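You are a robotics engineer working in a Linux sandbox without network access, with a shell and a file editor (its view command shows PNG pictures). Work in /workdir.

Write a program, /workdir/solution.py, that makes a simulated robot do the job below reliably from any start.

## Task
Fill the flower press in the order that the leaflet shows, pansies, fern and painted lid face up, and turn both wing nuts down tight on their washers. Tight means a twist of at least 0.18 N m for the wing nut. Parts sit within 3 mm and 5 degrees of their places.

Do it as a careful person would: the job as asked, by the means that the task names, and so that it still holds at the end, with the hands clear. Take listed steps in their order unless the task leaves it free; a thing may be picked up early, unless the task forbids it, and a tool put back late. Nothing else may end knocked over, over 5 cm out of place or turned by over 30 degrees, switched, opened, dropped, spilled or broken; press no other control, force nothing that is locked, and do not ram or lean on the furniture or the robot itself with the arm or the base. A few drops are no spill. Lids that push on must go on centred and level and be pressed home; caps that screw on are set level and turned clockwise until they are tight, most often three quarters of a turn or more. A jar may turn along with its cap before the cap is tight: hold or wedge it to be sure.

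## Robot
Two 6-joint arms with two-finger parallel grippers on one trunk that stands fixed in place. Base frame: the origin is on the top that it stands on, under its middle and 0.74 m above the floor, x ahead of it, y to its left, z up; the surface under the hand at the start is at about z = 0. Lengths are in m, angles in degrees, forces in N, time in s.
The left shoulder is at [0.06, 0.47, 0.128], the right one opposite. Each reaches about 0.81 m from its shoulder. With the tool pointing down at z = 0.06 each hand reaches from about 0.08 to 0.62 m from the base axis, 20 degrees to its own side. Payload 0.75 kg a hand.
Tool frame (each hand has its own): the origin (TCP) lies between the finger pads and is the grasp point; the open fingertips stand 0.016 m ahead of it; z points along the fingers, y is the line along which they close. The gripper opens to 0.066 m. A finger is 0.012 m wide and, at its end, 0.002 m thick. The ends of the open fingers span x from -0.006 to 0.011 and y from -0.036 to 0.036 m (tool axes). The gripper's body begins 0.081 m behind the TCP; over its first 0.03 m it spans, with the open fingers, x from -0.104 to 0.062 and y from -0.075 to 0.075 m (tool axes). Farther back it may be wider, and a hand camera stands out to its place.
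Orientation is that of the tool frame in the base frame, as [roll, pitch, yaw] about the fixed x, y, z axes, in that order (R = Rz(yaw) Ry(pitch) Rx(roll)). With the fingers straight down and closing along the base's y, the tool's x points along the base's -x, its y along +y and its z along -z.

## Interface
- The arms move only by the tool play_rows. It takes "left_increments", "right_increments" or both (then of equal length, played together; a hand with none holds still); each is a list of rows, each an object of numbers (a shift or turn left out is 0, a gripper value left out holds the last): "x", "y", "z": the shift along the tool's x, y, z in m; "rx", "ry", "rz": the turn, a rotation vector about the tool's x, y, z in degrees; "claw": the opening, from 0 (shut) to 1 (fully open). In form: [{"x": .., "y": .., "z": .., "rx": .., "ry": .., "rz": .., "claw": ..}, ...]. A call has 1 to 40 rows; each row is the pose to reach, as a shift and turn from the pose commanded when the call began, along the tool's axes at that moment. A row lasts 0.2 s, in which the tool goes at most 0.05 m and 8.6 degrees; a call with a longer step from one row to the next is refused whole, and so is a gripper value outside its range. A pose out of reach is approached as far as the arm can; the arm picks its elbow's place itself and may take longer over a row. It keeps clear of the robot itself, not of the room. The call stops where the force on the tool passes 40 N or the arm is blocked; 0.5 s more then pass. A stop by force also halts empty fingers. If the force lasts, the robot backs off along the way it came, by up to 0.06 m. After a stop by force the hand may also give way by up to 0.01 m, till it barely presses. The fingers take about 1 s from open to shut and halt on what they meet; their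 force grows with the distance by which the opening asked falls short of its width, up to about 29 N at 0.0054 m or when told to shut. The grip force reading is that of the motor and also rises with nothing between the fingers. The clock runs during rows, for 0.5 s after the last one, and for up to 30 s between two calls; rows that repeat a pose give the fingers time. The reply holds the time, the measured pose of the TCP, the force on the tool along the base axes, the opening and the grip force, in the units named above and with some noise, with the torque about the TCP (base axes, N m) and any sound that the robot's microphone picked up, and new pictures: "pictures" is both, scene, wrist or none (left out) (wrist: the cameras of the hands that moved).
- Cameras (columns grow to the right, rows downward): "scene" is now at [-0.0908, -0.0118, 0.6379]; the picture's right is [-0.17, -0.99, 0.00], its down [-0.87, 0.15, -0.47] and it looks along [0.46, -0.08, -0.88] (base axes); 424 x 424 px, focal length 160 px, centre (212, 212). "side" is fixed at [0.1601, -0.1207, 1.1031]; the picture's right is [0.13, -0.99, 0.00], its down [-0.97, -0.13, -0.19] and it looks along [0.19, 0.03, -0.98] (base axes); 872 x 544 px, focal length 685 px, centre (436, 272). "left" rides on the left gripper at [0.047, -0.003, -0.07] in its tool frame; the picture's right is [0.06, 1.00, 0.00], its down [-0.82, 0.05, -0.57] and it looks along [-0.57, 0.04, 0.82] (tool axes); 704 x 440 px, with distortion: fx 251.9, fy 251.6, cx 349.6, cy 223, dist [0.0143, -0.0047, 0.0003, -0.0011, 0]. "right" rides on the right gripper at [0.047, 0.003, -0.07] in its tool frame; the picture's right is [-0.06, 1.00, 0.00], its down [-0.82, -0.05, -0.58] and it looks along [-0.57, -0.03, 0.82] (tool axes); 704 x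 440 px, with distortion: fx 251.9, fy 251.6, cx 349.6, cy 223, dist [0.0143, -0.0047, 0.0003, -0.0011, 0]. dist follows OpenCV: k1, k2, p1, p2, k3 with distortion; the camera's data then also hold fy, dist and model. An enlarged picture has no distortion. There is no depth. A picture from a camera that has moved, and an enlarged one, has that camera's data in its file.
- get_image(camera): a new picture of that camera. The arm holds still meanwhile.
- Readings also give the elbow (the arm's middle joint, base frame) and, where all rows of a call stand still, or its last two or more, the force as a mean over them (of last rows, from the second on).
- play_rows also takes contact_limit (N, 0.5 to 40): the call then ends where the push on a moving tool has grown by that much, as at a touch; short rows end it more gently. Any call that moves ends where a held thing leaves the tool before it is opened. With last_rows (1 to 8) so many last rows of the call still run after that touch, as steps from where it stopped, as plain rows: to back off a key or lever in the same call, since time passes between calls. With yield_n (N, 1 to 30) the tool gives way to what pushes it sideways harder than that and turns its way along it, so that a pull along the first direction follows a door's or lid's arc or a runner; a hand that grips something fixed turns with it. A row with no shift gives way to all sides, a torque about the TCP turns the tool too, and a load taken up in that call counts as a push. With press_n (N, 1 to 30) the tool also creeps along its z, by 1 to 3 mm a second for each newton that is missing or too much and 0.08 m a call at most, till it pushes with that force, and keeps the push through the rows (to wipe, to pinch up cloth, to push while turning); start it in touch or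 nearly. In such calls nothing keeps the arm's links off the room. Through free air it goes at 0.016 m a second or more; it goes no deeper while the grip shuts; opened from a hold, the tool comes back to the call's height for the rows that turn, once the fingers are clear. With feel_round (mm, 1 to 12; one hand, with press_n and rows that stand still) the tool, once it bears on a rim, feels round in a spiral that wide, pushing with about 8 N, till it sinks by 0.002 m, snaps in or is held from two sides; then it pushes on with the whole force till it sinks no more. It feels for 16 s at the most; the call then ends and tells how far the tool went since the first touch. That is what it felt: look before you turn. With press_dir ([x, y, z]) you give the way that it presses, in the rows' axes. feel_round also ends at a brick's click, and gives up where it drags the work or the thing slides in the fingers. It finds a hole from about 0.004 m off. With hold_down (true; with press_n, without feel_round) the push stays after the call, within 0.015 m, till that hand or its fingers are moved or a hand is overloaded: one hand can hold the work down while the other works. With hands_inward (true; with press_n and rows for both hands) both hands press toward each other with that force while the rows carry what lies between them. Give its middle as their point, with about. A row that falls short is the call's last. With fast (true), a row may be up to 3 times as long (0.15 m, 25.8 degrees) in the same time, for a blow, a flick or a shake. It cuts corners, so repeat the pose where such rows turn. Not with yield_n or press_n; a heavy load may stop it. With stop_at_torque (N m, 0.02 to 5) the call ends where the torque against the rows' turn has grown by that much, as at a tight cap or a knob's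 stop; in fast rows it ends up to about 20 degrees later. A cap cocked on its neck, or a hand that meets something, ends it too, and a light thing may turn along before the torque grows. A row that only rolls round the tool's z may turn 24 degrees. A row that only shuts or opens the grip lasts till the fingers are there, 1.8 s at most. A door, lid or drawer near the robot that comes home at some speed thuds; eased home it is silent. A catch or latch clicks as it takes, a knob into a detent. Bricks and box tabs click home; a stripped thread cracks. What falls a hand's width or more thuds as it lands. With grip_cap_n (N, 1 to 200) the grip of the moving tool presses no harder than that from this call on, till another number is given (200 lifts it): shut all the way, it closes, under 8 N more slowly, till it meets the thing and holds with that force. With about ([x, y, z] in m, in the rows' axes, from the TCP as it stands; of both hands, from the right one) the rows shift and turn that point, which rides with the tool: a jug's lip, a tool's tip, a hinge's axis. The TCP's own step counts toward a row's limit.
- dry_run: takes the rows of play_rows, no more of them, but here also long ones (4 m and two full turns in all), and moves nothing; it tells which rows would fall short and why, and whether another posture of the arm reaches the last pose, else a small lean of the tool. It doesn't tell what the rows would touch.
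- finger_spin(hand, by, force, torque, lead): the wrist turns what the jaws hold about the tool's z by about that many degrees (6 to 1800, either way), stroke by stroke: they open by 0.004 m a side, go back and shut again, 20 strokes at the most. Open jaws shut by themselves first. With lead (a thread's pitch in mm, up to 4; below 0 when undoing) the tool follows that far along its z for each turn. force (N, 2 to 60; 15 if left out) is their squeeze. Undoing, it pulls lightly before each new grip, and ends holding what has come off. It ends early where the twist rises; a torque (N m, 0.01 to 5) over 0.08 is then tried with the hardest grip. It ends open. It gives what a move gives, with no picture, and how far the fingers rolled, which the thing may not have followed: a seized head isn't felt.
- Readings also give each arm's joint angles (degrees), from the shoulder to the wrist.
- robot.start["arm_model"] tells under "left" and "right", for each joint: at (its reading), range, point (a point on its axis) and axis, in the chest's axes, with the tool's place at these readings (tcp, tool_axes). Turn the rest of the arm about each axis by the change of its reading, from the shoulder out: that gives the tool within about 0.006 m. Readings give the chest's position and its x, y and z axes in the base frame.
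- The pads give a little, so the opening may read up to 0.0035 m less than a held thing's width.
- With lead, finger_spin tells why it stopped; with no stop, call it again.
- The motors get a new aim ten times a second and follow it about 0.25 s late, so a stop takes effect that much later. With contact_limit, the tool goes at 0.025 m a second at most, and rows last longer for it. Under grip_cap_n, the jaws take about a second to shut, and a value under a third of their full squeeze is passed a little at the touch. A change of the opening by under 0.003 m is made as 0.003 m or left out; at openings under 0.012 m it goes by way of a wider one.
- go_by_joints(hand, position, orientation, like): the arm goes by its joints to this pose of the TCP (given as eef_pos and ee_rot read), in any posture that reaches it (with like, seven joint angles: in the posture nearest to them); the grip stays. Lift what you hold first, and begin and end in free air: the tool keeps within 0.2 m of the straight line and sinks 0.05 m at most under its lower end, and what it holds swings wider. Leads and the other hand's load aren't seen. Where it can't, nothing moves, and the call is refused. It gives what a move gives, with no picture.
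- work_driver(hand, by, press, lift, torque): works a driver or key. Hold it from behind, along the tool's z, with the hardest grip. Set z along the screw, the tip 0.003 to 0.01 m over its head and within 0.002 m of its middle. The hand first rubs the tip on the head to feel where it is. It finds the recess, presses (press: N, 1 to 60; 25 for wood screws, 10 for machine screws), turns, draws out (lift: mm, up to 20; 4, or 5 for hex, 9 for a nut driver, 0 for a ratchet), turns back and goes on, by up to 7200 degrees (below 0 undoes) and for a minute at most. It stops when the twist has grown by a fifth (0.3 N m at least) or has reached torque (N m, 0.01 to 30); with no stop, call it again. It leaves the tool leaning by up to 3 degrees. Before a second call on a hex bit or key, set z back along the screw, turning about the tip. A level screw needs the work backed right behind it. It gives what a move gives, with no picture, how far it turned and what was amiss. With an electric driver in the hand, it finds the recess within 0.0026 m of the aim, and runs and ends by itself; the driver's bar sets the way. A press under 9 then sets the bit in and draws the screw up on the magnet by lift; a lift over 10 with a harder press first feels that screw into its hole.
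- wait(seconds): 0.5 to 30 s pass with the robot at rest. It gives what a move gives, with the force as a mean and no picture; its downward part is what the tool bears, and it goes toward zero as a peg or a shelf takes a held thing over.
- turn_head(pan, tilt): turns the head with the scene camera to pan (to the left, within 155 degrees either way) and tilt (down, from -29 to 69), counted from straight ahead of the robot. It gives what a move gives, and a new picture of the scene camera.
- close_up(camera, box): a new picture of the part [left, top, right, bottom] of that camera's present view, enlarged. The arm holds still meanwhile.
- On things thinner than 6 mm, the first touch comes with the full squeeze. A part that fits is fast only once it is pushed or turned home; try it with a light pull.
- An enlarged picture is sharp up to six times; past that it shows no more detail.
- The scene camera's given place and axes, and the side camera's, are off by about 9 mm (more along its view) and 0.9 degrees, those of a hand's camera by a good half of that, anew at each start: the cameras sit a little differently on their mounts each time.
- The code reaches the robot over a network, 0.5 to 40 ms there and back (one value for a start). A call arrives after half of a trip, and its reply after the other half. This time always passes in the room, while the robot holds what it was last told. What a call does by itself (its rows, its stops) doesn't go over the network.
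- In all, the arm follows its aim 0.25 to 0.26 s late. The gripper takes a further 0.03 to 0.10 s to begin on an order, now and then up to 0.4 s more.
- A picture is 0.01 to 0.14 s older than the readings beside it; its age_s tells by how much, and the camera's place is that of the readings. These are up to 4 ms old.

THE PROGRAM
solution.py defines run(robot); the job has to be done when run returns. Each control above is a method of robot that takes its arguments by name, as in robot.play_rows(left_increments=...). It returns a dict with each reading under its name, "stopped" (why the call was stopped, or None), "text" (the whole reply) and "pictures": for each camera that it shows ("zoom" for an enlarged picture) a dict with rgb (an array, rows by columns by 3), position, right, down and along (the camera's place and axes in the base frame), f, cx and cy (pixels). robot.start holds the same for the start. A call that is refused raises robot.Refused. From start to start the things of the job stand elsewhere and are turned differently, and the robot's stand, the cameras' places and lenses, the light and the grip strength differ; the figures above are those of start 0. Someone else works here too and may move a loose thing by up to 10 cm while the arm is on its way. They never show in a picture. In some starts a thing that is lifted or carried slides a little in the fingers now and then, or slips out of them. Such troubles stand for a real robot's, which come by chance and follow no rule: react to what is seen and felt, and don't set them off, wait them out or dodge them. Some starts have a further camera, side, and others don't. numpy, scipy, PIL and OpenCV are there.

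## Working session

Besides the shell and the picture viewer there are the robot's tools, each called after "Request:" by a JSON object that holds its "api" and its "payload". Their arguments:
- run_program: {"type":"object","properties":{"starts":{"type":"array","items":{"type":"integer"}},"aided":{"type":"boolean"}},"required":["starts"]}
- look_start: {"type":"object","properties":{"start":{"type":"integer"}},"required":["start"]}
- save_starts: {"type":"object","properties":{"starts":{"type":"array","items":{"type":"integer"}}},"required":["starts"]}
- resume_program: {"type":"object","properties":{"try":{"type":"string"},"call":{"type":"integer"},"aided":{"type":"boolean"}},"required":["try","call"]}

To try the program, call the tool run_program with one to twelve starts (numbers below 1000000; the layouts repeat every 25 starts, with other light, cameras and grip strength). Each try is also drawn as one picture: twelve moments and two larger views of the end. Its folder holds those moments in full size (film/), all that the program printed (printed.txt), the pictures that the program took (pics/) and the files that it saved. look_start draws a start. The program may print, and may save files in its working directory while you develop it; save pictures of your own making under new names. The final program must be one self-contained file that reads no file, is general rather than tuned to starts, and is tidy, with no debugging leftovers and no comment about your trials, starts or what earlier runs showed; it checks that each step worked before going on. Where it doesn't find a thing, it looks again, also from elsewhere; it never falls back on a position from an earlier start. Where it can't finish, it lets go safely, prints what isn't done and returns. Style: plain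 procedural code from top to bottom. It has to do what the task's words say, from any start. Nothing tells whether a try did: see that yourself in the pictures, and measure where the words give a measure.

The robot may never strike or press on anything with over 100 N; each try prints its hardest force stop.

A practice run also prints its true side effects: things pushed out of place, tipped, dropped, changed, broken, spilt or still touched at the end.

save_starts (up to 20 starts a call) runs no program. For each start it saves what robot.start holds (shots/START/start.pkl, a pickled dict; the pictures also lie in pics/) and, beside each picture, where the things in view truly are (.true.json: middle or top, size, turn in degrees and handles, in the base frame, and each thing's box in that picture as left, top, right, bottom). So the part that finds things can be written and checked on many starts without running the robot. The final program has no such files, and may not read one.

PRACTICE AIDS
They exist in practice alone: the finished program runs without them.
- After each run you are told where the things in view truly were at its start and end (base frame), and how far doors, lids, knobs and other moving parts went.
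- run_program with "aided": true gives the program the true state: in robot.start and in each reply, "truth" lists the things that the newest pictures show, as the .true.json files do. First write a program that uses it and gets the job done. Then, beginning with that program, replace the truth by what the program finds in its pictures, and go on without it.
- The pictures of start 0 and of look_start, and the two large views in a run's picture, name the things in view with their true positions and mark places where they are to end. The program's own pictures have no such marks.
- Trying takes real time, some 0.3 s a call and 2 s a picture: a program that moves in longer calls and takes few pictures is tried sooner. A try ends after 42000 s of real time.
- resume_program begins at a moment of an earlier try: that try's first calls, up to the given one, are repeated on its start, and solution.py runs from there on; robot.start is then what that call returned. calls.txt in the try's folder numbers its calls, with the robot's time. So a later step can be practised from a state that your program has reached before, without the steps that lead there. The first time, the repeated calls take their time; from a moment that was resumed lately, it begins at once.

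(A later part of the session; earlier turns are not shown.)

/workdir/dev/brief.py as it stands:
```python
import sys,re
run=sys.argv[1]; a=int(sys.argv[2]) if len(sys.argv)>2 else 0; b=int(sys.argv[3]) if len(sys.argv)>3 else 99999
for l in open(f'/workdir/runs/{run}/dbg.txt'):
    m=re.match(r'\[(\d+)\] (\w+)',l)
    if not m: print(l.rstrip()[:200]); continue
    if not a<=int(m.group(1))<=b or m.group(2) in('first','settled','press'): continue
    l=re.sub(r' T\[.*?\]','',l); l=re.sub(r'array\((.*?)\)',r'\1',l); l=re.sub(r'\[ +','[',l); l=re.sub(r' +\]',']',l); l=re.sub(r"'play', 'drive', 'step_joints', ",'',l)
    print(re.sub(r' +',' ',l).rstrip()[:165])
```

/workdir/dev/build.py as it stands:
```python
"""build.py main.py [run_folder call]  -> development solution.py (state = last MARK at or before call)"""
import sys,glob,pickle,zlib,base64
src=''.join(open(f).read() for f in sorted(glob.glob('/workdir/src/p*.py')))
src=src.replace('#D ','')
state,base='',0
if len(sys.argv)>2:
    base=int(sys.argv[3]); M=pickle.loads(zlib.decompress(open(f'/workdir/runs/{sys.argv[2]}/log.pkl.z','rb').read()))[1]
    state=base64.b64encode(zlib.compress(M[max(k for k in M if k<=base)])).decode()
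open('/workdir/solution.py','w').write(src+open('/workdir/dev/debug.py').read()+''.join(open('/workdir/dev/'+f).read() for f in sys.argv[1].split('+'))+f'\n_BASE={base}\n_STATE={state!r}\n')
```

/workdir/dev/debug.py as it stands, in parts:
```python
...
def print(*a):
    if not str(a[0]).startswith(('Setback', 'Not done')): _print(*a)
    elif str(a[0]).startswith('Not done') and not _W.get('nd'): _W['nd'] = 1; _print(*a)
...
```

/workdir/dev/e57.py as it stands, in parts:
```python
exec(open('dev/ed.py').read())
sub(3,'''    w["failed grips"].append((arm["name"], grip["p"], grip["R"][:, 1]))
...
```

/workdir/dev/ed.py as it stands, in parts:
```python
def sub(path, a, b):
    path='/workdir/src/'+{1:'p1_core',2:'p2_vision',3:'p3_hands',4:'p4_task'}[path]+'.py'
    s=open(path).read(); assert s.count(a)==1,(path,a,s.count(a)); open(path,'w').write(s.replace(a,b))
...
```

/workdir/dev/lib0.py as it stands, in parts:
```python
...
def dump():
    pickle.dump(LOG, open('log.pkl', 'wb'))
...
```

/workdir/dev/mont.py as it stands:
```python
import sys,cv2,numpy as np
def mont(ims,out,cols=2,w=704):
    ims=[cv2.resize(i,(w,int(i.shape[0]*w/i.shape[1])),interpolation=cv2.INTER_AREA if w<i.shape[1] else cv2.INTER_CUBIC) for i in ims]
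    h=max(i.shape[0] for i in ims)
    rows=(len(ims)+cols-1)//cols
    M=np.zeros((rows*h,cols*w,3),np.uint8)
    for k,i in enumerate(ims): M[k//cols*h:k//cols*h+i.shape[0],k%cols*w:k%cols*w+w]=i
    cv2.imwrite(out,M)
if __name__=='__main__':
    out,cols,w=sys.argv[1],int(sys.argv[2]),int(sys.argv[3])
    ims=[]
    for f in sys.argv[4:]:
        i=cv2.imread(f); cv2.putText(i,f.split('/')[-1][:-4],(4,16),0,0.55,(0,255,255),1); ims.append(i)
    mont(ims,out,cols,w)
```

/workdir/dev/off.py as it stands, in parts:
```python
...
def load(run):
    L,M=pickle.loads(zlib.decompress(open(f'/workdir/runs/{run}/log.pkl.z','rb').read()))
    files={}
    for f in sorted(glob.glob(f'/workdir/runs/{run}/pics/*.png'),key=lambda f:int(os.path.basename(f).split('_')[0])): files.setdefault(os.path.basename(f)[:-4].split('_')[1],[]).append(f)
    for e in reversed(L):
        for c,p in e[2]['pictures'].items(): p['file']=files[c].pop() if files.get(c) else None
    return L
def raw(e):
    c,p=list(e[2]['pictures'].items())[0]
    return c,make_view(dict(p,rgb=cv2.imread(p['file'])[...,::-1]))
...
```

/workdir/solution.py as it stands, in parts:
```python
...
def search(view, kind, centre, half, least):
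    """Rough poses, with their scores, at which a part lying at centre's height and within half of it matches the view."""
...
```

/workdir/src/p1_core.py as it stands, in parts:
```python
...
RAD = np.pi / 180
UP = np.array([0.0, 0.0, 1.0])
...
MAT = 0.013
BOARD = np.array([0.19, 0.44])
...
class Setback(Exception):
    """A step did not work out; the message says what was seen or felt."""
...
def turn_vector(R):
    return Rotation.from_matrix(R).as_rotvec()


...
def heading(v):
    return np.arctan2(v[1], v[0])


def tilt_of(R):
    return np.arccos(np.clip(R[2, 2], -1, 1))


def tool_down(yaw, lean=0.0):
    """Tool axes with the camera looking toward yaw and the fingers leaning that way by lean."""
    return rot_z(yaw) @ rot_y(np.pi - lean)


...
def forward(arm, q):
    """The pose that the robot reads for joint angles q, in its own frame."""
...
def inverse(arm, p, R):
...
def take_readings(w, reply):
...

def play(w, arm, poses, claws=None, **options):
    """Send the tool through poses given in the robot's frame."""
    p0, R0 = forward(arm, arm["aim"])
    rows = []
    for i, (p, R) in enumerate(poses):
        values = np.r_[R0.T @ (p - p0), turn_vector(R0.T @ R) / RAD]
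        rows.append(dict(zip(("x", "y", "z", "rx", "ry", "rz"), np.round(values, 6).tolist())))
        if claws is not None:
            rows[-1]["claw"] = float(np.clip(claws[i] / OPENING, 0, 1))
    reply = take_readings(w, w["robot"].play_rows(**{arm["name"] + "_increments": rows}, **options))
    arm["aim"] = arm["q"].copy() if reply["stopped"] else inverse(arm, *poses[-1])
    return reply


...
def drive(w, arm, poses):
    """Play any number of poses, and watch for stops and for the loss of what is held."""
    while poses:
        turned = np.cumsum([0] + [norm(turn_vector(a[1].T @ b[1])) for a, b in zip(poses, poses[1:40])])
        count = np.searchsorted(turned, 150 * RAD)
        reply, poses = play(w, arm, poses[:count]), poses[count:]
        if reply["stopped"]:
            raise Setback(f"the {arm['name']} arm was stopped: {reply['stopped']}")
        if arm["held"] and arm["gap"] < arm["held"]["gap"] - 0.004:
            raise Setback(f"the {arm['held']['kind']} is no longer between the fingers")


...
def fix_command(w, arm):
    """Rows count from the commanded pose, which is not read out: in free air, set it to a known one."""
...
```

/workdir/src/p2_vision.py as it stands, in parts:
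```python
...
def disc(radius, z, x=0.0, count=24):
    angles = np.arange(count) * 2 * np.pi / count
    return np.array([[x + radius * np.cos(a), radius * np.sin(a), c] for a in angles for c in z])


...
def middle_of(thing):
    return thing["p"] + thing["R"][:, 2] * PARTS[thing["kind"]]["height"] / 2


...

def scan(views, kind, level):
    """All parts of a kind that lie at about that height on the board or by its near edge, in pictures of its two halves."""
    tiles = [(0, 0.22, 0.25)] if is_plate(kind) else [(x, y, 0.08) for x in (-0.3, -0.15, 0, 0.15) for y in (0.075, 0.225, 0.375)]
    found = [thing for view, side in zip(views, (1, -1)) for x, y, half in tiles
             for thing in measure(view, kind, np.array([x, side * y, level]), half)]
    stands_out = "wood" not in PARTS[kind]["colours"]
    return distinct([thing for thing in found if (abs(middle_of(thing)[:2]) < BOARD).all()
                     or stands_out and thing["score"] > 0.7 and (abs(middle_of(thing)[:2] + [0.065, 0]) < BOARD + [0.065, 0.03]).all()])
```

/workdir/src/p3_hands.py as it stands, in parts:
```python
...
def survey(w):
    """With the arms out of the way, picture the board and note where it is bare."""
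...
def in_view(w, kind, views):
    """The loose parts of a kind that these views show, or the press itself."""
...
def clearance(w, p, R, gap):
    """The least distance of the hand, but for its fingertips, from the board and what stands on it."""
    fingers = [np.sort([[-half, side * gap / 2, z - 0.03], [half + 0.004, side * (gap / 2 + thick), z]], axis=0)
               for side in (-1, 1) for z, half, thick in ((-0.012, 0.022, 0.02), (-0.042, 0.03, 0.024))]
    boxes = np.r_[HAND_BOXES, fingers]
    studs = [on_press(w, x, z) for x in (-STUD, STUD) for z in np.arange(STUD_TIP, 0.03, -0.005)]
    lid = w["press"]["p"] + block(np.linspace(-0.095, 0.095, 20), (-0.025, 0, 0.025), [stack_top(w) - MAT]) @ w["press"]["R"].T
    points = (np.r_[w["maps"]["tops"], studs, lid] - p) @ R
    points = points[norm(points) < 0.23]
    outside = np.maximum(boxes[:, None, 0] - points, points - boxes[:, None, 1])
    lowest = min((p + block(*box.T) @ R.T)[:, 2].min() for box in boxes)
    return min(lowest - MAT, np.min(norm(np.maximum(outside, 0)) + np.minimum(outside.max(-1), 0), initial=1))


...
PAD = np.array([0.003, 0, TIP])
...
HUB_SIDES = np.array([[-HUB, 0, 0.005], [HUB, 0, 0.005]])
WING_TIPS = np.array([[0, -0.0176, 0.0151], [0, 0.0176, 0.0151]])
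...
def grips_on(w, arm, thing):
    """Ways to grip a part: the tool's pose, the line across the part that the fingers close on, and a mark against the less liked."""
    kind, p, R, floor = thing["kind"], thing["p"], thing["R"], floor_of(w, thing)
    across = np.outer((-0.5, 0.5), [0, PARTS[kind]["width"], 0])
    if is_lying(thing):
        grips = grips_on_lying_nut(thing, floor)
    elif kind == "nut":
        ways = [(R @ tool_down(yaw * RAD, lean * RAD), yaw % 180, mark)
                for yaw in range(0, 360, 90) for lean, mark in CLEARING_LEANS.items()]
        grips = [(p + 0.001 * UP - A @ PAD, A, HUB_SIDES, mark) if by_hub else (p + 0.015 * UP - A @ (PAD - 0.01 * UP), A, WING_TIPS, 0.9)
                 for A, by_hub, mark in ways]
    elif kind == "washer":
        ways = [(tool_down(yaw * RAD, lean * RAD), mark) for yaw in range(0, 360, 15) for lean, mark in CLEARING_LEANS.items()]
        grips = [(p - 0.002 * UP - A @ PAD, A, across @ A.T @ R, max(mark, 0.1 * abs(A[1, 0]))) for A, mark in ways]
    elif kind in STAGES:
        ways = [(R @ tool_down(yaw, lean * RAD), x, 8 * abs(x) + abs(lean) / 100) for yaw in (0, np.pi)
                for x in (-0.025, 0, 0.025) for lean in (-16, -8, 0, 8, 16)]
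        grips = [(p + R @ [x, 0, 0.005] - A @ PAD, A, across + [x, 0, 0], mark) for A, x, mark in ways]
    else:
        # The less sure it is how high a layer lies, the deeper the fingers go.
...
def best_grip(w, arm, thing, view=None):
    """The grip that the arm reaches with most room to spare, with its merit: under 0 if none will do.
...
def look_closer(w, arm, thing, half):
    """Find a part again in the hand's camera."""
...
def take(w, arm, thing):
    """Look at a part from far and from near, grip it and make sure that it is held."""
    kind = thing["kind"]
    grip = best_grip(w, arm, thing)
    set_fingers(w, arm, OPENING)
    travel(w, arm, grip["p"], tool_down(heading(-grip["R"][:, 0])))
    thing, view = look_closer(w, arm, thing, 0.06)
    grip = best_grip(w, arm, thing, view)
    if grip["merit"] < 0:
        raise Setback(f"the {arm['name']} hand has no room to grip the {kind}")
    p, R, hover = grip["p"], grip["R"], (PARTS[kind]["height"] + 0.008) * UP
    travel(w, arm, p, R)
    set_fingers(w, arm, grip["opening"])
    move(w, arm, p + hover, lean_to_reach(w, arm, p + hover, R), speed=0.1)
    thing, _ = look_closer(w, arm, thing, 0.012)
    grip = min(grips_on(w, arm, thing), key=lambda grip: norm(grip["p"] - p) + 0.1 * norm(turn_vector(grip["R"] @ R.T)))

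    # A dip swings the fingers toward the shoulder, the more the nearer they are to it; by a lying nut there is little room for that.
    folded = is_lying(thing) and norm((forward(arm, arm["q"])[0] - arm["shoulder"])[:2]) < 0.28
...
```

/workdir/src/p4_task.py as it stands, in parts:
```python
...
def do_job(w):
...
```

```bash
cd /workdir; python3 dev/brief.py 056_start233 590 730 | cut -c1-230 | head -70; python3 dev/brief.py 056_start235 640 671 | cut -c1-230; cat dev/pv.py
```

```text
[592] body 0.87 [-145.6 19.3 13.] 90.2 | [-145.6 18.5 50.] y90 t0
[592] seated washer 0.93 0.93 [-0.1 -1.2 -0.4] [0. 0.] | [-145.3 -62.5 71.] y91 t0
[593] MARK next: put on the left wing nut t=1004 cpu=87
[598] located nut [('0.80', [-130.4, -199.6]), ('0.77', [-129.9, 243.1])]
[602] closer nut 0.83 [-129.2 243.2 22.9] tilt 0 roll 0 | [-129.6 242.3 23.] y19 t0
[602] merits left ['1.15/20/0', '1.15/-160/0', '0.16/20/22', '0.16/-160/22', '0.15/-70/0', '0.15/-70/22']
[607] closer nut 0.81 [-129. 243.1 22.9] tilt 0 roll 0 | [-129.6 242.3 23.] y19 t0
[610] gripped l p[-125.1 243.6 30.6] yaw20.2 z[0.1 -0.2] gap12.9 gf21.6 F[0. -0.7 0.2] miss [1.1 -0.5 0.6] merit 0
[615] DROPPED nut [-161.3 98.5 100.1] | [-201.7 115. 10.] y-112 t0
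[615] SETBACK injected slip
[627] body 0.92 [-145.7 17.7 13.] 90.1 | [-145.6 18.5 50.] y90 t0
[627] seated nut 0.10 0.02 [-0.1 0.3 5.] [-0. 0.] | [-201.7 115. 10.] y-112 t0
[627] SETBACK the nut is not seen in its place on the press
[636] located nut [('0.79', [-130.4, -199.5]), ('0.76', [-208.2, 111.7])]
[641] closer nut 0.78 [-201.7 115.1 9.9] tilt 0 roll 0 | [-201.7 115. 10.] y-112 t0
[641] merits left ['-0.11/-22/22', '-1.00/158/0', '-1.00/158/22', '-1.00/158/22', '-1.00/-112/0', '-1.00/-112/22']
[641] SETBACK the left hand has no room to grip the nut
[651] located nut [('0.79', [-130.6, -199.5]), ('0.75', [-208.1, 111.5])]
[656] closer nut 0.76 [-201.6 115.1 9.9] tilt 0 roll 0 | [-201.7 115. 10.] y-112 t0
[656] merits left ['-0.11/-22/22', '-1.00/158/0', '-1.00/158/22', '-1.00/158/22', '-1.00/-112/0', '-1.00/-112/22']
[656] SETBACK the left hand has no room to grip the nut
[666] located nut [('0.79', [-130.5, -199.5]), ('0.74', [-208.1, 112.])]
[671] closer nut 0.77 [-201.6 115.2 9.9] tilt 0 roll 0 | [-201.7 115. 10.] y-112 t0
[671] merits left ['-0.11/-22/22', '-1.00/158/0', '-1.00/158/22', '-1.00/158/22', '-1.00/-112/0', '-1.00/-112/22']
[671] SETBACK the left hand has no room to grip the nut
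[681] located nut [('0.78', [-130.4, -199.5]), ('0.74', [-208.1, 111.8])]
[681] SETBACK the nut lies too close to the press
[687] nuts [('0.76', [-208.1, 111.9], 0), ('0.78', [-130.5, -199.5], 0)]
[691] closer press filled to layer 8 0.94 [-145.7 17.8 41.2] tilt 0 roll 0 | [-145.6 18.5 50.] y90 t0
[696] closer press filled to layer 8 0.93 [-145.6 17.7 41.2] tilt 0 roll 0 | [-145.6 18.5 50.] y90 t0
[699] gripped r p[-145.9 15.1 33.9] yaw-89.3 z[0. 0.1] gap53.4 gf22.0 F[2. 7.8 1.2] miss [-0.3 0.4 -0.1] merit 0.0
[702] hold 0.95 moved 3.4 [0.1 0.2 21.9] z [-0.2 -0.1] at [-146.9 12.6 48.5] tilt [0.3 1.] | [-146.6 16.5 86.] y89 t1
[707] unsettled [0.1 0.5] [0.4 0.1 -0.1]
[708] down r p[-145.4 -38.9 34.1] yaw-89.4 z[-0.3 0.3] gap53.4 gf21.9 F[-1.7 -4. 3.5]
[711] MARK next: put on the left wing nut t=1221 cpu=128
[715] nuts [('0.75', [-208.1, 111.8], 0), ('0.79', [-130.6, -199.5], 0)]
[719] closer nut 0.76 [-201.6 114.8 9.9] tilt 0 roll 0 | [-201.7 115. 10.] y-112 t0
[719] merits left ['-0.08/-22/22', '-1.00/158/0', '-1.00/158/22', '-1.00/158/22', '-1.00/-112/0', '-1.00/-112/22']
[719] SETBACK the left hand has no room to grip the nut
[728] nuts [('0.75', [-208.2, 111.8], 0), ('0.78', [-130.5, -199.5], 0)]
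[640] located nut [('0.79', [-130.7, 315.]), ('0.78', [-128.2, -150.7])]
[644] closer nut 0.81 [-130.3 315.8 22.9] tilt 0 roll 0 | [-130.3 316.2 23.] y80 t0
[644] merits left ['1.13/80/0', '1.13/-100/0', '0.15/-10/0', '0.15/-10/22', '0.15/170/0', '0.15/170/22']
[649] closer nut 0.86 [-130.4 315.8 22.9] tilt 0 roll 0 | [-130.3 316.2 23.] y80 t0
[652] gripped l p[-129.6 317.4 30.7] yaw79.9 z[0.1 -0.2] gap12.9 gf22.4 F[-0.1 2.4 -0.1] miss [0.3 -1.3 0.7] merit 0
[658] DROPPED nut [-156.6 170.7 99.5] | [-229.6 142.9 6.] y-70 t118
[658] SETBACK injected slip
[670] body 0.95 [-144.5 95.2 13.] 90.0 | [-146. 96.3 50.] y-90 t0
[670] seated nut 0.14 0.04 [-0.3 0.4 4.8] [-0. 0.] | [-229.6 142.9 6.] y-70 t118
[670] SETBACK the nut is not seen in its place on the press
"""pv.py run base cols width i1 i2 ... : pictures by call number"""
exec(open('dev/off.py').read())
L=load(sys.argv[1]); base=int(sys.argv[2]); ims=[]
for i in sys.argv[5:]:
    k=int(i)-base
    while not L[k][2]['pictures']: k-=1
    im=raw(L[k])[1]['rgb'][...,::-1].copy(); cv2.putText(im,str(k+base),(4,18),0,0.6,(0,255,255),2); ims.append(im)
mont(ims,'pics/a1.png',int(sys.argv[3]),int(sys.argv[4]))
```

```bash
cd /workdir; python3 dev/pv.py 056_start233 0 2 700 641 719 && cp pics/a1.png pics/a2.png; python3 dev/pv.py 056_start235 0 2 700 683 688; ls runs/056_start233 runs/056_start233/film
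```

```text
runs/056_start233:
calls.txt
dbg.txt
film
film.png
log.pkl.z
pics
printed.txt
solution.py

runs/056_start233/film:
00_0s.png
01_51s.png
02_92s.png
03_156s.png
04_224s.png
05_345s.png
06_483s.png
07_706s.png
08_826s.png
09_1023s.png
10_1199s.png
11_1459s.png
```

View /workdir/pics/a2.png

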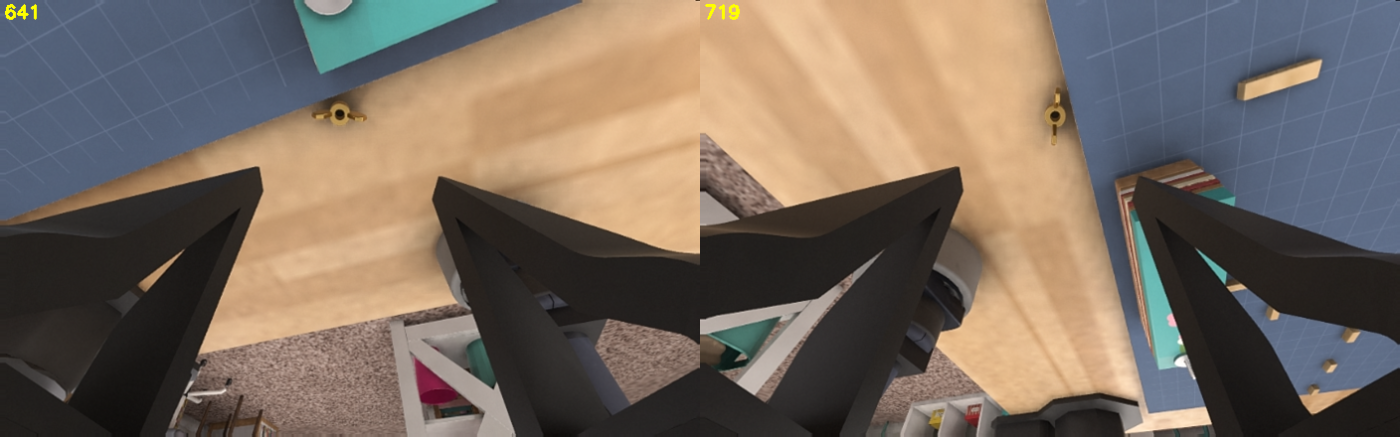

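View /workdir/start0/pics/000_side.png

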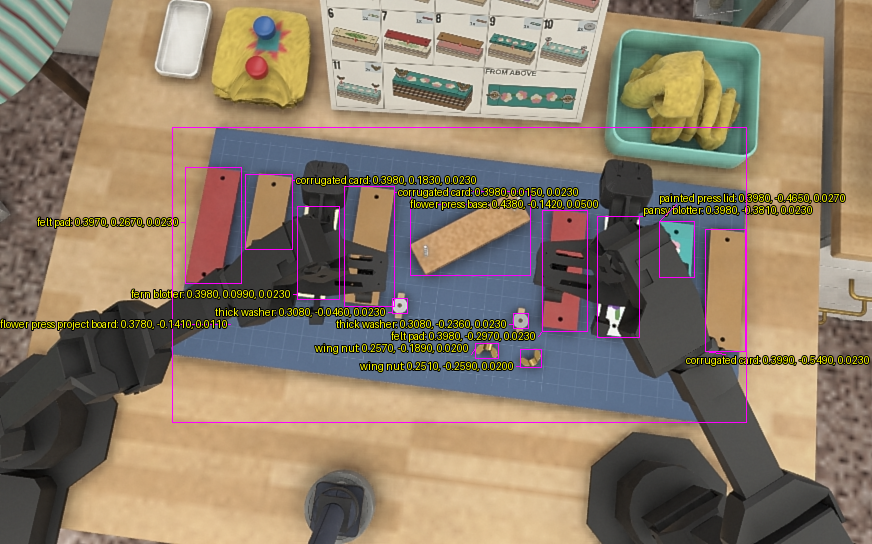

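```bash
cd /workdir; cat > dev/m_probe.py <<'E'

def main(w, resumed):
    import re
    out = []
    for arm in w["arms"]:
        p0, R0 = forward(arm, arm["aim"])
        first = True
        for yaw in (0, 45, 90, 135, 180, -135, -90, -45):
            for lean in (-20, 0, 24):
                for y, z in ((0.0, 0.018), (0.06, 0.018), (0.0, 0.06), (-0.06, 0.018)):
                    R = tool_down(yaw * RAD, lean * RAD)
                    xs = np.arange(0.26, 0.04, -0.01)
                    rows = []
                    for x in xs:
                        v = np.r_[R0.T @ (np.array([x, y * arm["side"], z]) - p0), turn_vector(R0.T @ R) / RAD]
                        rows.append(dict(zip(("x", "y", "z", "rx", "ry", "rz"), np.round(v, 5).tolist())))
                    try:
                        t = w["robot"].dry_run(**{arm["name"] + "_increments": rows})["text"]
                    except Exception as e:
                        t = "REF " + str(e)
                    out.append((arm["name"], yaw, lean, y * arm["side"], z, t))
    _pk.dump(out, open("probe.pkl", "wb"))
    print(out[0][-1][:600]); print(out[50][-1][:600])
E
python3 dev/build.py m_probe.py
```

```text
(no output)
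```

Request:
{"api": "run_program", "payload": {"starts": [240]}}

```text
start 240: the program ran to its end; ended at 6 s after 192 calls; force stops 0; side effects: none; picture: runs/057_start240/film.png
truly, at the start (base frame, m): flower press base middle [0.443, -0.094, 0.05], turned 69.0 degrees; corrugated card middle [0.399, 0.064, 0.023], turned -180.0 degrees; pansy blotter middle [0.4, -0.332, 0.023], turned -180.0 degrees; felt pad middle [0.4, -0.248, 0.023], turned -180.0 degrees; corrugated card middle [0.399, 0.232, 0.023], turned -180.0 degrees; fern blotter middle [0.399, 0.148, 0.023], turned -180.0 degrees; felt pad middle [0.398, 0.316, 0.023], turned -180.0 degrees; corrugated card middle [0.401, -0.5, 0.023], turned -180.0 degrees; painted press lid middle [0.4, -0.416, 0.027], turned -180.0 degrees; thick washer middle [0.309, 0.003, 0.023], turned 90.0 degrees; thick washer middle [0.31, -0.187, 0.023], turned 90.0 degrees; wing nut middle [0.231, 0.077, 0.02], turned -77.0 degrees; wing nut middle [0.314, -0.032, 0.02], turned -18.0 degrees; flower press project board middle [0.38, -0.092, 0.011], turned -90.0 degrees; flower press leaflet middle [0.702, -0.101, 0.133], turned -88.0 degrees
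truly, at the end (base frame, m): flower press base middle [0.443, -0.094, 0.05], turned 69.0 degrees; corrugated card middle [0.399, 0.064, 0.023], turned -180.0 degrees; pansy blotter middle [0.4, -0.332, 0.023], turned -180.0 degrees; felt pad middle [0.4, -0.248, 0.023], turned -180.0 degrees; corrugated card middle [0.399, 0.232, 0.023], turned -180.0 degrees; fern blotter middle [0.399, 0.148, 0.023], turned -180.0 degrees; felt pad middle [0.398, 0.316, 0.023], turned -180.0 degrees; corrugated card middle [0.401, -0.5, 0.023], turned -180.0 degrees; painted press lid middle [0.4, -0.416, 0.027], turned -180.0 degrees; thick washer middle [0.309, 0.003, 0.023], turned 90.0 degrees; thick washer middle [0.31, -0.187, 0.023], turned 90.0 degrees; wing nut middle [0.231, 0.077, 0.02], turned -77.0 degrees; wing nut middle [0.314, -0.032, 0.02], turned -18.0 degrees; flower press project board middle [0.38, -0.092, 0.011], turned -90.0 degrees; flower press leaflet middle [0.702, -0.101, 0.133], turned -88.0 degrees
left hand would fall short: row 22 (row 22: the arm would meet the robot's body; short by 0.006 m and 0.0 degrees; no clear posture reaches the last pose from here)
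left hand would fall short: row 12, 13, 14, 15, 16, 17, 18, 19, 20, 21, 22 (row 12: the arm would meet the robot's body; short by 0.004 m and 0.0 degrees; no clear posture reaches the last pose from here; it does with the tool turned by [-20.0, 21.0, -8.0] degrees about the base axes)
calls 193 cpu 1 setbacks 0
```

```bash
cd /workdir; cp dev/final_054.py solution.py; cat > dev/t122.py <<'E'
exec(open('dev/off.py').read())
import re
P=pickle.load(open('runs/057_start240/probe.pkl','rb'))
xs=np.arange(0.26,0.04,-0.01)
rows=[]
for name,yaw,lean,y,z,t in P:
    m=re.search(r'\(row (\d+): ([^;]*); short by ([\d.]+) m',t)
    if m: rows.append((name,yaw,lean,y,z,xs[int(m[1])-1]+float(m[3]),m[2][:22]))
    else: rows.append((name,yaw,lean,y,z,0,t[:10]))
for yaw in (0,45,90,135,180,-135,-90,-45):
    for lean in (-20,0,24):
        print(yaw,lean,' | '.join('%s%+.2f,%.2f: %.3f%s'%(r[0][0],r[3],r[4],r[5],'' if 'meet' in r[6] else '*') for r in rows if r[1]==yaw and r[2]==lean))
print(set(r[6] for r in rows))
pickle.dump(rows,open('dev/probe_rows.pkl','wb'))
E
python3 dev/t122.py
```

```text
0 -20 l+0.00,0.02: 0.056 | l+0.06,0.02: 0.062 | l+0.00,0.06: 0.000* | l-0.06,0.02: 0.060 | r-0.00,0.02: 0.000* | r-0.06,0.02: 0.060 | r-0.00,0.06: 0.000* | r+0.06,0.02: 0.060
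0 0 l+0.00,0.02: 0.078 | l+0.06,0.02: 0.067 | l+0.00,0.06: 0.064 | l-0.06,0.02: 0.066 | r-0.00,0.02: 0.078 | r-0.06,0.02: 0.067 | r-0.00,0.06: 0.064 | r+0.06,0.02: 0.303
0 24 l+0.00,0.02: 0.123 | l+0.06,0.02: 0.084 | l+0.00,0.06: 0.103 | l-0.06,0.02: 0.103 | r-0.00,0.02: 0.123 | r-0.06,0.02: 0.084 | r-0.00,0.06: 0.103 | r+0.06,0.02: 0.103
45 -20 l+0.00,0.02: 0.087 | l+0.06,0.02: 0.000* | l+0.00,0.06: 0.065 | l-0.06,0.02: 0.081 | r-0.00,0.02: 0.084 | r-0.06,0.02: 0.085 | r-0.00,0.06: 0.269 | r+0.06,0.02: 0.302*
45 0 l+0.00,0.02: 0.095 | l+0.06,0.02: 0.064 | l+0.00,0.06: 0.071 | l-0.06,0.02: 0.086 | r-0.00,0.02: 0.092 | r-0.06,0.02: 0.090 | r-0.00,0.06: 0.067 | r+0.06,0.02: 0.303
45 24 l+0.00,0.02: 0.113 | l+0.06,0.02: 0.099 | l+0.00,0.06: 0.097 | l-0.06,0.02: 0.271* | r-0.00,0.02: 0.110 | r-0.06,0.02: 0.097 | r-0.00,0.06: 0.095 | r+0.06,0.02: 0.104
90 -20 l+0.00,0.02: 0.104 | l+0.06,0.02: 0.073* | l+0.00,0.06: 0.082* | l-0.06,0.02: 0.100 | r-0.00,0.02: 0.329 | r-0.06,0.02: 0.102 | r-0.00,0.06: 0.327 | r+0.06,0.02: 0.397
90 0 l+0.00,0.02: 0.104 | l+0.06,0.02: 0.090* | l+0.00,0.06: 0.092* | l-0.06,0.02: 0.099* | r-0.00,0.02: 0.102 | r-0.06,0.02: 0.084 | r-0.00,0.06: 0.084 | r+0.06,0.02: 0.316
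90 24 l+0.00,0.02: 0.102 | l+0.06,0.02: 0.106 | l+0.00,0.06: 0.101* | l-0.06,0.02: 0.335* | r-0.00,0.02: 0.102 | r-0.06,0.02: 0.063 | r-0.00,0.06: 0.088 | r+0.06,0.02: 0.102
135 -20 l+0.00,0.02: 0.314* | l+0.06,0.02: 0.305* | l+0.00,0.06: 0.303* | l-0.06,0.02: 0.322* | r-0.00,0.02: 0.110 | r-0.06,0.02: 0.136 | r-0.00,0.06: 0.320 | r+0.06,0.02: 0.409
135 0 l+0.00,0.02: 0.309* | l+0.06,0.02: 0.302* | l+0.00,0.06: 0.302* | l-0.06,0.02: 0.318* | r-0.00,0.02: 0.095 | r-0.06,0.02: 0.098 | r-0.00,0.06: 0.072 | r+0.06,0.02: 0.315
135 24 l+0.00,0.02: 0.307* | l+0.06,0.02: 0.299* | l+0.00,0.06: 0.300* | l-0.06,0.02: 0.370* | r-0.00,0.02: 0.082 | r-0.06,0.02: 0.000* | r-0.00,0.06: 0.070 | r+0.06,0.02: 0.081
180 -20 l+0.00,0.02: 0.175 | l+0.06,0.02: 0.081 | l+0.00,0.06: 0.154 | l-0.06,0.02: 0.087 | r-0.00,0.02: 0.175 | r-0.06,0.02: 0.081 | r-0.00,0.06: 0.154 | r+0.06,0.02: 0.087
180 0 l+0.00,0.02: 0.119 | l+0.06,0.02: 0.068 | l+0.00,0.06: 0.105 | l-0.06,0.02: 0.067 | r-0.00,0.02: 0.119 | r-0.06,0.02: 0.068 | r-0.00,0.06: 0.105 | r+0.06,0.02: 0.321
180 24 l+0.00,0.02: 0.057 | l+0.06,0.02: 0.059 | l+0.00,0.06: 0.000* | l-0.06,0.02: 0.057 | r-0.00,0.02: 0.352* | r-0.06,0.02: 0.338* | r-0.00,0.06: 0.342* | r+0.06,0.02: 0.370*
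-135 -20 l+0.00,0.02: 0.110 | l+0.06,0.02: 0.136 | l+0.00,0.06: 0.091 | l-0.06,0.02: 0.088 | r-0.00,0.02: 0.310* | r-0.06,0.02: 0.300* | r-0.00,0.06: 0.304* | r+0.06,0.02: 0.322*
-135 0 l+0.00,0.02: 0.096 | l+0.06,0.02: 0.098 | l+0.00,0.06: 0.075 | l-0.06,0.02: 0.086 | r-0.00,0.02: 0.307* | r-0.06,0.02: 0.297* | r-0.00,0.06: 0.301* | r+0.06,0.02: 0.318*
-135 24 l+0.00,0.02: 0.085 | l+0.06,0.02: 0.000* | l+0.00,0.06: 0.069 | l-0.06,0.02: 0.079 | r-0.00,0.02: 0.305* | r-0.06,0.02: 0.295* | r-0.00,0.06: 0.346 | r+0.06,0.02: 0.415
-90 -20 l+0.00,0.02: 0.102 | l+0.06,0.02: 0.104 | l+0.00,0.06: 0.084 | l-0.06,0.02: 0.332* | r-0.00,0.02: 0.104 | r-0.06,0.02: 0.073* | r-0.00,0.06: 0.082 | r+0.06,0.02: 0.101
-90 0 l+0.00,0.02: 0.104 | l+0.06,0.02: 0.086 | l+0.00,0.06: 0.084 | l-0.06,0.02: 0.075 | r-0.00,0.02: 0.104 | r-0.06,0.02: 0.092* | r-0.00,0.06: 0.092* | r+0.06,0.02: 0.314
-90 24 l+0.00,0.02: 0.104 | l+0.06,0.02: 0.067 | l+0.00,0.06: 0.086 | l-0.06,0.02: 0.102 | r-0.00,0.02: 0.331 | r-0.06,0.02: 0.104 | r-0.00,0.06: 0.342 | r+0.06,0.02: 0.405
-45 -20 l+0.00,0.02: 0.084 | l+0.06,0.02: 0.086 | l+0.00,0.06: 0.064 | l-0.06,0.02: 0.325* | r-0.00,0.02: 0.086 | r-0.06,0.02: 0.000* | r-0.00,0.06: 0.064 | r+0.06,0.02: 0.081
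-45 0 l+0.00,0.02: 0.093 | l+0.06,0.02: 0.090 | l+0.00,0.06: 0.066 | l-0.06,0.02: 0.060 | r-0.00,0.02: 0.095 | r-0.06,0.02: 0.064 | r-0.00,0.06: 0.071 | r+0.06,0.02: 0.303
-45 24 l+0.00,0.02: 0.110 | l+0.06,0.02: 0.098 | l+0.00,0.06: 0.095 | l-0.06,0.02: 0.104 | r-0.00,0.02: 0.112 | r-0.06,0.02: 0.099 | r-0.00,0.06: 0.095 | r+0.06,0.02: 0.089
{'the arm would meet the', 'joint 2 at its end (1 ', 'every row ', 'joint 5 at its end (1 ', 'the arm is stretched', 'joint 6 at its end (1 '}
```

```bash
cd /workdir; cat dev/ed.py; cp -r src dev/src_056; python3 - <<'E'
exec(open('dev/ed.py').read())
sub(1,'''def play(w, arm, poses, claws=None, **options):
    """Send the tool through poses given in the robot's frame."""
''','''def send_rows(w, arm, rows, aim, **options):
    """Play rows that lead the arm to the joint angles aim. Gives why they ended before that, if they did."""
    reply = take_readings(w, w["robot"].play_rows(**{arm["name"] + "_increments": rows}, **options))
    stopped = reply["stopped"] or ("out of reach" if "out of reach" in reply["text"] else None)
    arm["aim"] = arm["q"].copy() if stopped else aim
    return stopped


def play(w, arm, poses, claws=None, **options):
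    """Send the tool through poses given in the robot's frame."""
''')
sub(1,'''    reply = take_readings(w, w["robot"].play_rows(**{arm["name"] + "_increments": rows}, **options))
    arm["aim"] = arm["q"].copy() if reply["stopped"] else inverse(arm, *poses[-1])
    return reply
''','''    return send_rows(w, arm, rows, inverse(arm, *poses[-1]), **options)
''')
sub(1,'''        reply, poses = play(w, arm, poses[:count]), poses[count:]
        if reply["stopped"]:
            raise Setback(f"the {arm['name']} arm was stopped: {reply['stopped']}")
''','''        stopped, poses = play(w, arm, poses[:count]), poses[count:]
        if stopped:
            raise Setback(f"the {arm['name']} arm was stopped: {stopped}")
''')
sub(1,'''    reply = take_readings(w, w["robot"].play_rows(**{arm["name"] + "_increments": rows}, **options))
    arm["aim"] = arm["q"].copy() if reply["stopped"] else arm["aim"] + by * np.eye(6)[5]
    return reply["stopped"]
''','''    return send_rows(w, arm, rows, arm["aim"] + by * np.eye(6)[5], **options)
''')
sub(3,'''    """The least distance of the hand, but for its fingertips, from the board and what stands on it."""''',
'''    """The least distance of the hand, but for its fingertips, from the board, what stands on it and the robot's trunk."""''')
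sub(3,'''    points = (np.r_[w["maps"]["tops"], studs, lid] - p) @ R
''','''    trunk = (disc(0.025, np.arange(0.05, 0.25, 0.02), count=8) - w["board"][0]) @ w["board"][1]
    points = (np.r_[w["maps"]["tops"], studs, lid, trunk] - p) @ R
''')
E
cat > dev/t123.py <<'E'
exec(open('dev/off.py').read())
L=load('056_start235'); w=copy.deepcopy(L[688][4]); w['maps']=dict(tops=np.zeros((0,3))); w['press']['p']=np.array([.5,0,0.013])
rows=pickle.load(open('dev/probe_rows.pkl','rb'))
o,A=w['board']
for name,yaw,lean,y,z,x,why in rows:
    if 'meet' in why and 0.1<x<0.2:
        print(name,yaw,lean,y,z,'%.3f'%x,'%.3f'%clearance(w,A.T@(np.array([x,y,z])-o),A.T@tool_down(yaw*RAD,lean*RAD),0.05),end=' | ')
E
python3 dev/t123.py
```

```text
def sub(path, a, b):
    path='/workdir/src/'+{1:'p1_core',2:'p2_vision',3:'p3_hands',4:'p4_task'}[path]+'.py'
    s=open(path).read(); assert s.count(a)==1,(path,a,s.count(a)); open(path,'w').write(s.replace(a,b))
def between(n,a,b,new):
    path='/workdir/src/'+{1:'p1_core',2:'p2_vision',3:'p3_hands',4:'p4_task'}[n]+'.py'
    s=open(path).read(); assert s.count(a)==1,(a,s.count(a)); i=s.index(a); j=s.index(b,i); open(path,'w').write(s[:i]+new+s[j:])
left 0 24 0.0 0.018 0.123 -0.003 | left 0 24 0.0 0.06 0.103 -0.020 | left 0 24 -0.06 0.018 0.103 0.005 | left 45 24 0.0 0.018 0.113 -0.000 | left 90 -20 0.0 0.018 0.104 0.003 | left 90 0 0.0 0.018 0.104 0.001 | left 90 24 0.0 0.018 0.102 0.005 | left 90 24 0.06 0.018 0.106 0.003 | left 180 -20 0.0 0.018 0.175 -0.006 | left 180 -20 0.0 0.06 0.154 -0.016 | left 180 0 0.0 0.018 0.119 -0.018 | left 180 0 0.0 0.06 0.105 -0.016 | left -135 -20 0.0 0.018 0.110 -0.000 | left -135 -20 0.06 0.018 0.136 -0.001 | left -90 -20 0.0 0.018 0.102 0.002 | left -90 -20 0.06 0.018 0.104 0.005 | left -90 0 0.0 0.018 0.104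 0.001 | left -90 24 0.0 0.018 0.104 0.005 | left -90 24 -0.06 0.018 0.102 -0.001 | left -45 24 0.0 0.018 0.110 -0.002 | left -45 24 -0.06 0.018 0.104 -0.003 | right 0 24 -0.0 0.018 0.123 -0.003 | right 0 24 -0.0 0.06 0.103 -0.020 | right 0 24 0.06 0.018 0.103 0.005 | right 45 24 -0.0 0.018 0.110 -0.002 | right 45 24 0.06 0.018 0.104 -0.003 | right 90 -20 -0.06 0.018 0.102 0.005 | right 90 0 -0.0 0.018 0.102 -0.001 | right 90 24 -0.0 0.018 0.102 0.005 | right 90 24 0.06 0.018 0.102 -0.001 | right 135 -20 -0.0 0.018 0.110 -0.000 | right 135 -20 -0.06 0.018 0.136 -0.001 | right 180 -20 -0.0 0.018 0.175 -0.006 | right 180 -20 -0.0 0.06 0.154 -0.016 | right 180 0 -0.0 0.018 0.119 -0.018 | right 180 0 -0.0 0.06 0.105 -0.016 | right -90 -20 -0.0 0.018 0.104 0.003 | right -90 -20 0.06 0.018 0.101 0.005 | right -90 0 -0.0 0.018 0.104 0.001 | right -90 24 -0.06 0.018 0.104 0.001 | right -45 24 -0.0 0.018 0.112 -0.001 | 
```

```bash
cd /workdir; python3 - <<'E'
exec(open('dev/ed.py').read())
sub(3,'disc(0.025, np.arange(0.05, 0.25, 0.02), count=8)','disc(0.03, np.arange(0.05, 0.25, 0.02), count=8)')
sub(2,'''def scan(views, kind, level):''','''def off_the_edge(view, thing):
    """A part that shows beyond the board's edge lies on the table, further down the line of sight."""
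    if (abs(middle_of(thing)[:2]) < BOARD + 0.004).all():
        return thing
    drop = MAT if thing["kind"] == "nut" else thing["p"][2]
    return dict(thing, p=thing["p"] + (thing["p"] - view["p"]) * drop / (view["p"][2] - thing["p"][2]))


def scan(views, kind, level):''')
sub(2,'''    found = [thing for view, side in zip(views, (1, -1)) for x, y, half in tiles''','''    found = [off_the_edge(view, thing) for view, side in zip(views, (1, -1)) for x, y, half in tiles''')
sub(3,'''        grips = [(p + 0.001 * UP - A @ PAD, A, HUB_SIDES, mark) if by_hub else (p + 0.015 * UP - A @ (PAD - 0.01 * UP), A, WING_TIPS, 0.9)
                 for A, by_hub, mark in ways]
''','''        # On the table, fingertips that are to take the wings stay above the board's edge.
        pad = PAD - (0.01 if floor else 0.003) * UP
        grips = [(p + 0.001 * UP - A @ PAD, A, HUB_SIDES, mark) if by_hub else (p + 0.015 * UP - A @ pad, A, WING_TIPS, 0.9)
                 for A, by_hub, mark in ways]
''')
sub(3,'''    thing, view = look_closer(w, arm, thing, 0.06)
    grip = best_grip(w, arm, thing, view)
    if grip["merit"] < 0:
        raise''','''    thing, view = look_closer(w, arm, thing, 0.06)
    planned, grip = grip, best_grip(w, arm, thing, view)
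    if grip["merit"] < 0:
        w["failed grips"].append((arm["name"], planned["p"], planned["R"][:, 1]))
        raise''')
E
cat > dev/t124.py <<'E'
exec(open('dev/off.py').read())
def world(run,call):
    L=load(run); zs=[i for i in range(call+1) if L[i][0]=='close_up'][-2:]
    w=copy.deepcopy(L[zs[-1]][4]); it=iter(zs)
    g=globals(); old=g['head_picture']
    g['head_picture']=lambda w,c: (lambda i: dict(raw(L[i])[1],**L[i][4]['head']))(next(it))
    survey(w); g['head_picture']=old
    return L,w
if __name__=='__main__':
  for run,call in (('056_start233',636),('056_start235',679)):
    L,w=world(run,call)
    for t in in_view(w,'nut',w['views']):
        print(run,'%.2f'%t['score'],middle_of(t)*1000,round(tilt_of(t['R'])/RAD))
        for a in w['arms']:
            g=best_grip(w,a,t); print('   ',a['name'],'%.2f'%g['merit'],heading(-g['R'][:,0])/RAD,tilt_of(-g['R'])/RAD,g['width'],g['p']*1000)
E
python3 dev/t124.py
```

```text
056_start233 0.79 [-130.4 -199.5   22.9] 0
    left -0.84 -11.108443643833454 0.16380929158042065 0.0352 [-127.4 -200.1   34. ]
    right 0.98 -101.10840831275645 0.16380929158042065 0.0138 [-131.  -202.4   30. ]
056_start233 0.76 [-203.2  113.8    9.9] 0
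    left 0.15 158.24418272129492 22.189561467497537 0.0352 [-210.4  116.7   25.9]
    right 0.15 -21.74863588043973 0.19038402771831214 0.0352 [-200.5  112.7   28. ]
056_start235 0.75 [-229.7  141.     6.9] 90
    left 0.93 -134.35374653793082 17.999999999999986 0.009123595782365636 [-235.3  121.7   15.8]
    right 0.93 -134.35374653793082 17.999999999999986 0.009123595782365636 [-235.3  121.7   15.8]
056_start235 0.74 [-128.2 -150.7   22.9] 0
    left -0.87 65.00868965588835 0.12021082455850665 0.0352 [-127. -148.   34.]
    right 1.20 -24.991436205955587 0.12021082455850665 0.0138 [-125.5 -152.    30. ]
```

```bash
cd /workdir; cat > dev/m_sync.py <<'E'

_MAXSET = 14
def main(w, resumed):
    take_readings(w, w["robot"].wait(seconds=0.5))
    for a in w["arms"]: a["aim"] = a["q"].copy(); a["held"] = None; fix_command(w, a)
    do_job(w)
E
python3 dev/build.py m_sync.py 056_start233 627
```

```text
(no output)
```

Request:
{"api": "resume_program", "payload": {"try": "056_start233", "call": 627, "aided": true}}

```text
start 233: the program ran to its end; ended at 1859 s after 441 calls; force stops 0; side effects: none; picture: runs/058_start233/film.png
truly, at the start (base frame, m): flower press base middle [0.469, -0.052, 0.05], turned -172.0 degrees; corrugated card middle [0.38, 0.141, 0.023], turned -180.0 degrees; pansy blotter middle [0.384, -0.255, 0.023], turned -180.0 degrees; felt pad middle [0.383, -0.171, 0.023], turned -180.0 degrees; corrugated card middle [0.379, 0.309, 0.023], turned -180.0 degrees; fern blotter middle [0.38, 0.225, 0.023], turned -180.0 degrees; felt pad middle [0.378, 0.393, 0.023], turned -180.0 degrees; corrugated card middle [0.385, -0.423, 0.023], turned -180.0 degrees; painted press lid middle [0.385, -0.339, 0.027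], turned -180.0 degrees; thick washer middle [0.291, 0.079, 0.023], turned 90.0 degrees; thick washer middle [0.293, -0.111, 0.023], turned 90.0 degrees; wing nut middle [0.256, -0.034, 0.02], turned 167.0 degrees; wing nut middle [0.222, -0.259, 0.02], turned -5.0 degrees; flower press project board middle [0.362, -0.016, 0.011], turned -90.0 degrees; red cloth weight middle [0.663, 0.338, 0.05], turned 90.0 degrees; flower press leaflet middle [0.725, 0.007, 0.133], turned -86.0 degrees
truly, at the end (base frame, m): flower press base middle [0.216, 0.003, 0.05], turned 86.0 degrees; corrugated card middle [0.216, 0.003, 0.032], turned 86.0 degrees; pansy blotter middle [0.215, 0.004, 0.036], turned -94.0 degrees; felt pad middle [0.215, 0.004, 0.04], turned -94.0 degrees; corrugated card middle [0.215, 0.004, 0.044], turned -95.0 degrees; fern blotter middle [0.215, 0.005, 0.048], turned -95.0 degrees; felt pad middle [0.216, 0.004, 0.052], turned 85.0 degrees; corrugated card middle [0.216, 0.002, 0.056], turned -95.0 degrees; painted press lid middle [0.215, 0.002, 0.064], turned -94.0 degrees; thick washer middle [0.222, 0.083, 0.071], turned -139.0 degrees; thick washer middle [0.209, -0.077, 0.071], turned 86.0 degrees; wing nut middle [0.222, 0.083, 0.083], turned 65.0 degrees; wing nut middle [0.21, -0.076, 0.083], turned -141.0 degrees
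calls 442 cpu 32 setbacks 0
```

```bash
cd /workdir; python3 dev/brief.py 058_start233 627 720 | cut -c1-200 | head -30; python3 dev/build.py m_sync.py 056_start235 670
```

```text
[635] located nut [('0.78', [-130.6, -199.5]), ('0.74', [-203.3, 113.8])]
[640] closer nut 0.74 [-201.5 115.2 9.9] tilt 0 roll 0 | [-201.7 115. 10.] y-112 t0
[640] merits left ['0.15/158/22', '0.15/-22/22', '0.13/-22/0', '0.11/158/0', '-1.00/158/22', '-1.00/-112/0']
[645] closer nut 0.76 [-201.5 115.1 9.9] tilt 0 roll 0 | [-201.7 115. 10.] y-112 t0
[654] gripped l p[-207.2 117.4 26.1] yaw158.8 z[20.6 -7.4] gap35.0 gf13.5 F[-0.5 -2. -0.7] miss [1.4 -0.5 0.2] merit 0.9
[657] hold 0.81 moved 1.1 [-3.6 0.1 26.7] z [22.4 0.2] at [-200.5 113.8 21.1] tilt [0.4 -0.7] | [-200.8 112.9 31.] y-112 t0
[662] down l p[-120.3 242.4 39.5] yaw0.4 z[-22.1 -0.4] gap35.0 gf13.2 F[0.4 -0.5 3.4]
[665] MARK next: put on the left wing nut t=1135 cpu=8
[670] located nut [('0.79', [-128.7, 242.4]), ('0.78', [-130.4, -199.5])]
[674] closer nut 0.82 [-127.8 242.4 22.9] tilt 0 roll 0 | [-127.6 242.3 23.] y90 t0
[674] merits left ['1.18/90/0', '1.18/-90/0', '0.15/0/0', '0.15/0/22', '0.15/-180/0', '0.15/-180/22']
[680] closer nut 0.86 [-127.9 242.6 22.9] tilt 0 roll 0 | [-127.6 242.3 23.] y90 t0
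[685] gripped l p[-127.7 245.4 29.8] yaw90.3 z[-0.3 0.5] gap12.9 gf22.0 F[-0.2 0.3 0.2] miss [0.2 -0.2 -0.2] merit 0
[690] hold 0.88 moved 0.7 [3. 0.1 16.7] z [0.7 0.2] at [-145.8 71.1 100.] tilt [0.4 0.7] | [-146.1 70.5 110.] y-90 t1
[690] body 0.88 [-145.7 19.4 13.] 90.2 | [-145.6 18.5 50.] y90 t0
[690] seated washer 0.95 0.96 [0.3 -1.6 -0.5] [0. 0.] | [-145.9 97.5 71.] y-134 t0
[693] hold 0.90 moved 0.4 [3.2 0. 16.4] z [0.6 0.6] at [-145.5 98. 98.1] tilt [0.5 -0.7] | [-145.9 97.5 108.] y-91 t2
[694] over l p[-145.6 94. 107.8] yaw-89.8 z[0.7 -0.2] gap12.9 gf21.5 F[-0.1 1.1 -1.9] [-145.4 97.1 91.4] 0.1
[696] dipped l p[-145.2 93.7 103.3] yaw-89.9 z[0.8 0.3] gap12.9 gf22.2 F[-1.7 0.7 11.] [-145. 97. 86.9] -0.0
[698] hold 0.87 moved 0.6 [3. 0. 16.7] z [0.1 0.8] at [-144.9 96.6 86.5] tilt [-0.1 -0.2] | [-144.9 96.5 97.] y-91 t2
[699] dipped l p[-145.2 93.4 103.1] yaw-90.0 z[0.9 0.4] gap12.9 gf21.7 F[-2.6 7.6 9.7] [-144.9 96.5 86.4] -0.1
[701] hold 0.89 moved 0.2 [3.1 0. 16.6] z [-0.3 0.7] at [-144.9 96.5 86.5] tilt [-0.1 -0.7] | [-144.9 95.5 97.] y-91 t2
[705] hold 0.86 moved 0.2 [3.1 0.1 16.6] z [-0.4 0.3] at [-145.3 67.4 100.7] tilt [-0.2 -0.3] | [-146.2 67.5 111.] y-90 t2
[705] body 0.96 [-145.5 17.1 13.] 90.4 | [-145.6 18.5 50.] y90 t0
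[705] seated washer 0.95 0.96 [0.5 0.8 -0.4] [0. 0.] | [-145.9 97.5 71.] y-134 t0
[708] hold 0.89 moved 0.3 [3.2 0.2 16.4] z [-0.3 0.2] at [-146. 97.4 102.1] tilt [-0.1 0.1] | [-145.9 96.5 112.] y-90 t1
[709] over l p[-145.7 94.2 109.6] yaw-89.8 z[0.6 -1.1] gap12.9 gf22.0 F[2. -4. 0.8] [-145.3 97.1 93.1] -0.0
[711] dipped l p[-145.6 94.7 99.2] yaw-89.8 z[0.1 0.1] gap12.9 gf21.8 F[-2. 4.2 1.3] [-145.5 98. 82.8] -0.0
[713] hold 0.92 moved 0.3 [3.3 0.1 16.2] z [-0.5 0.3] at [-145.5 98.1 82.9] tilt [0.2 -0.6] | [-145.9 97.5 93.] y-91 t2
[714] dipped l p[-145.8 94.8 94.9] yaw-89.8 z[-0.1 0.6] gap12.9 gf22.0 F[-1.8 4. 1.1] [-145.8 98.3 78.8] 0.0
```

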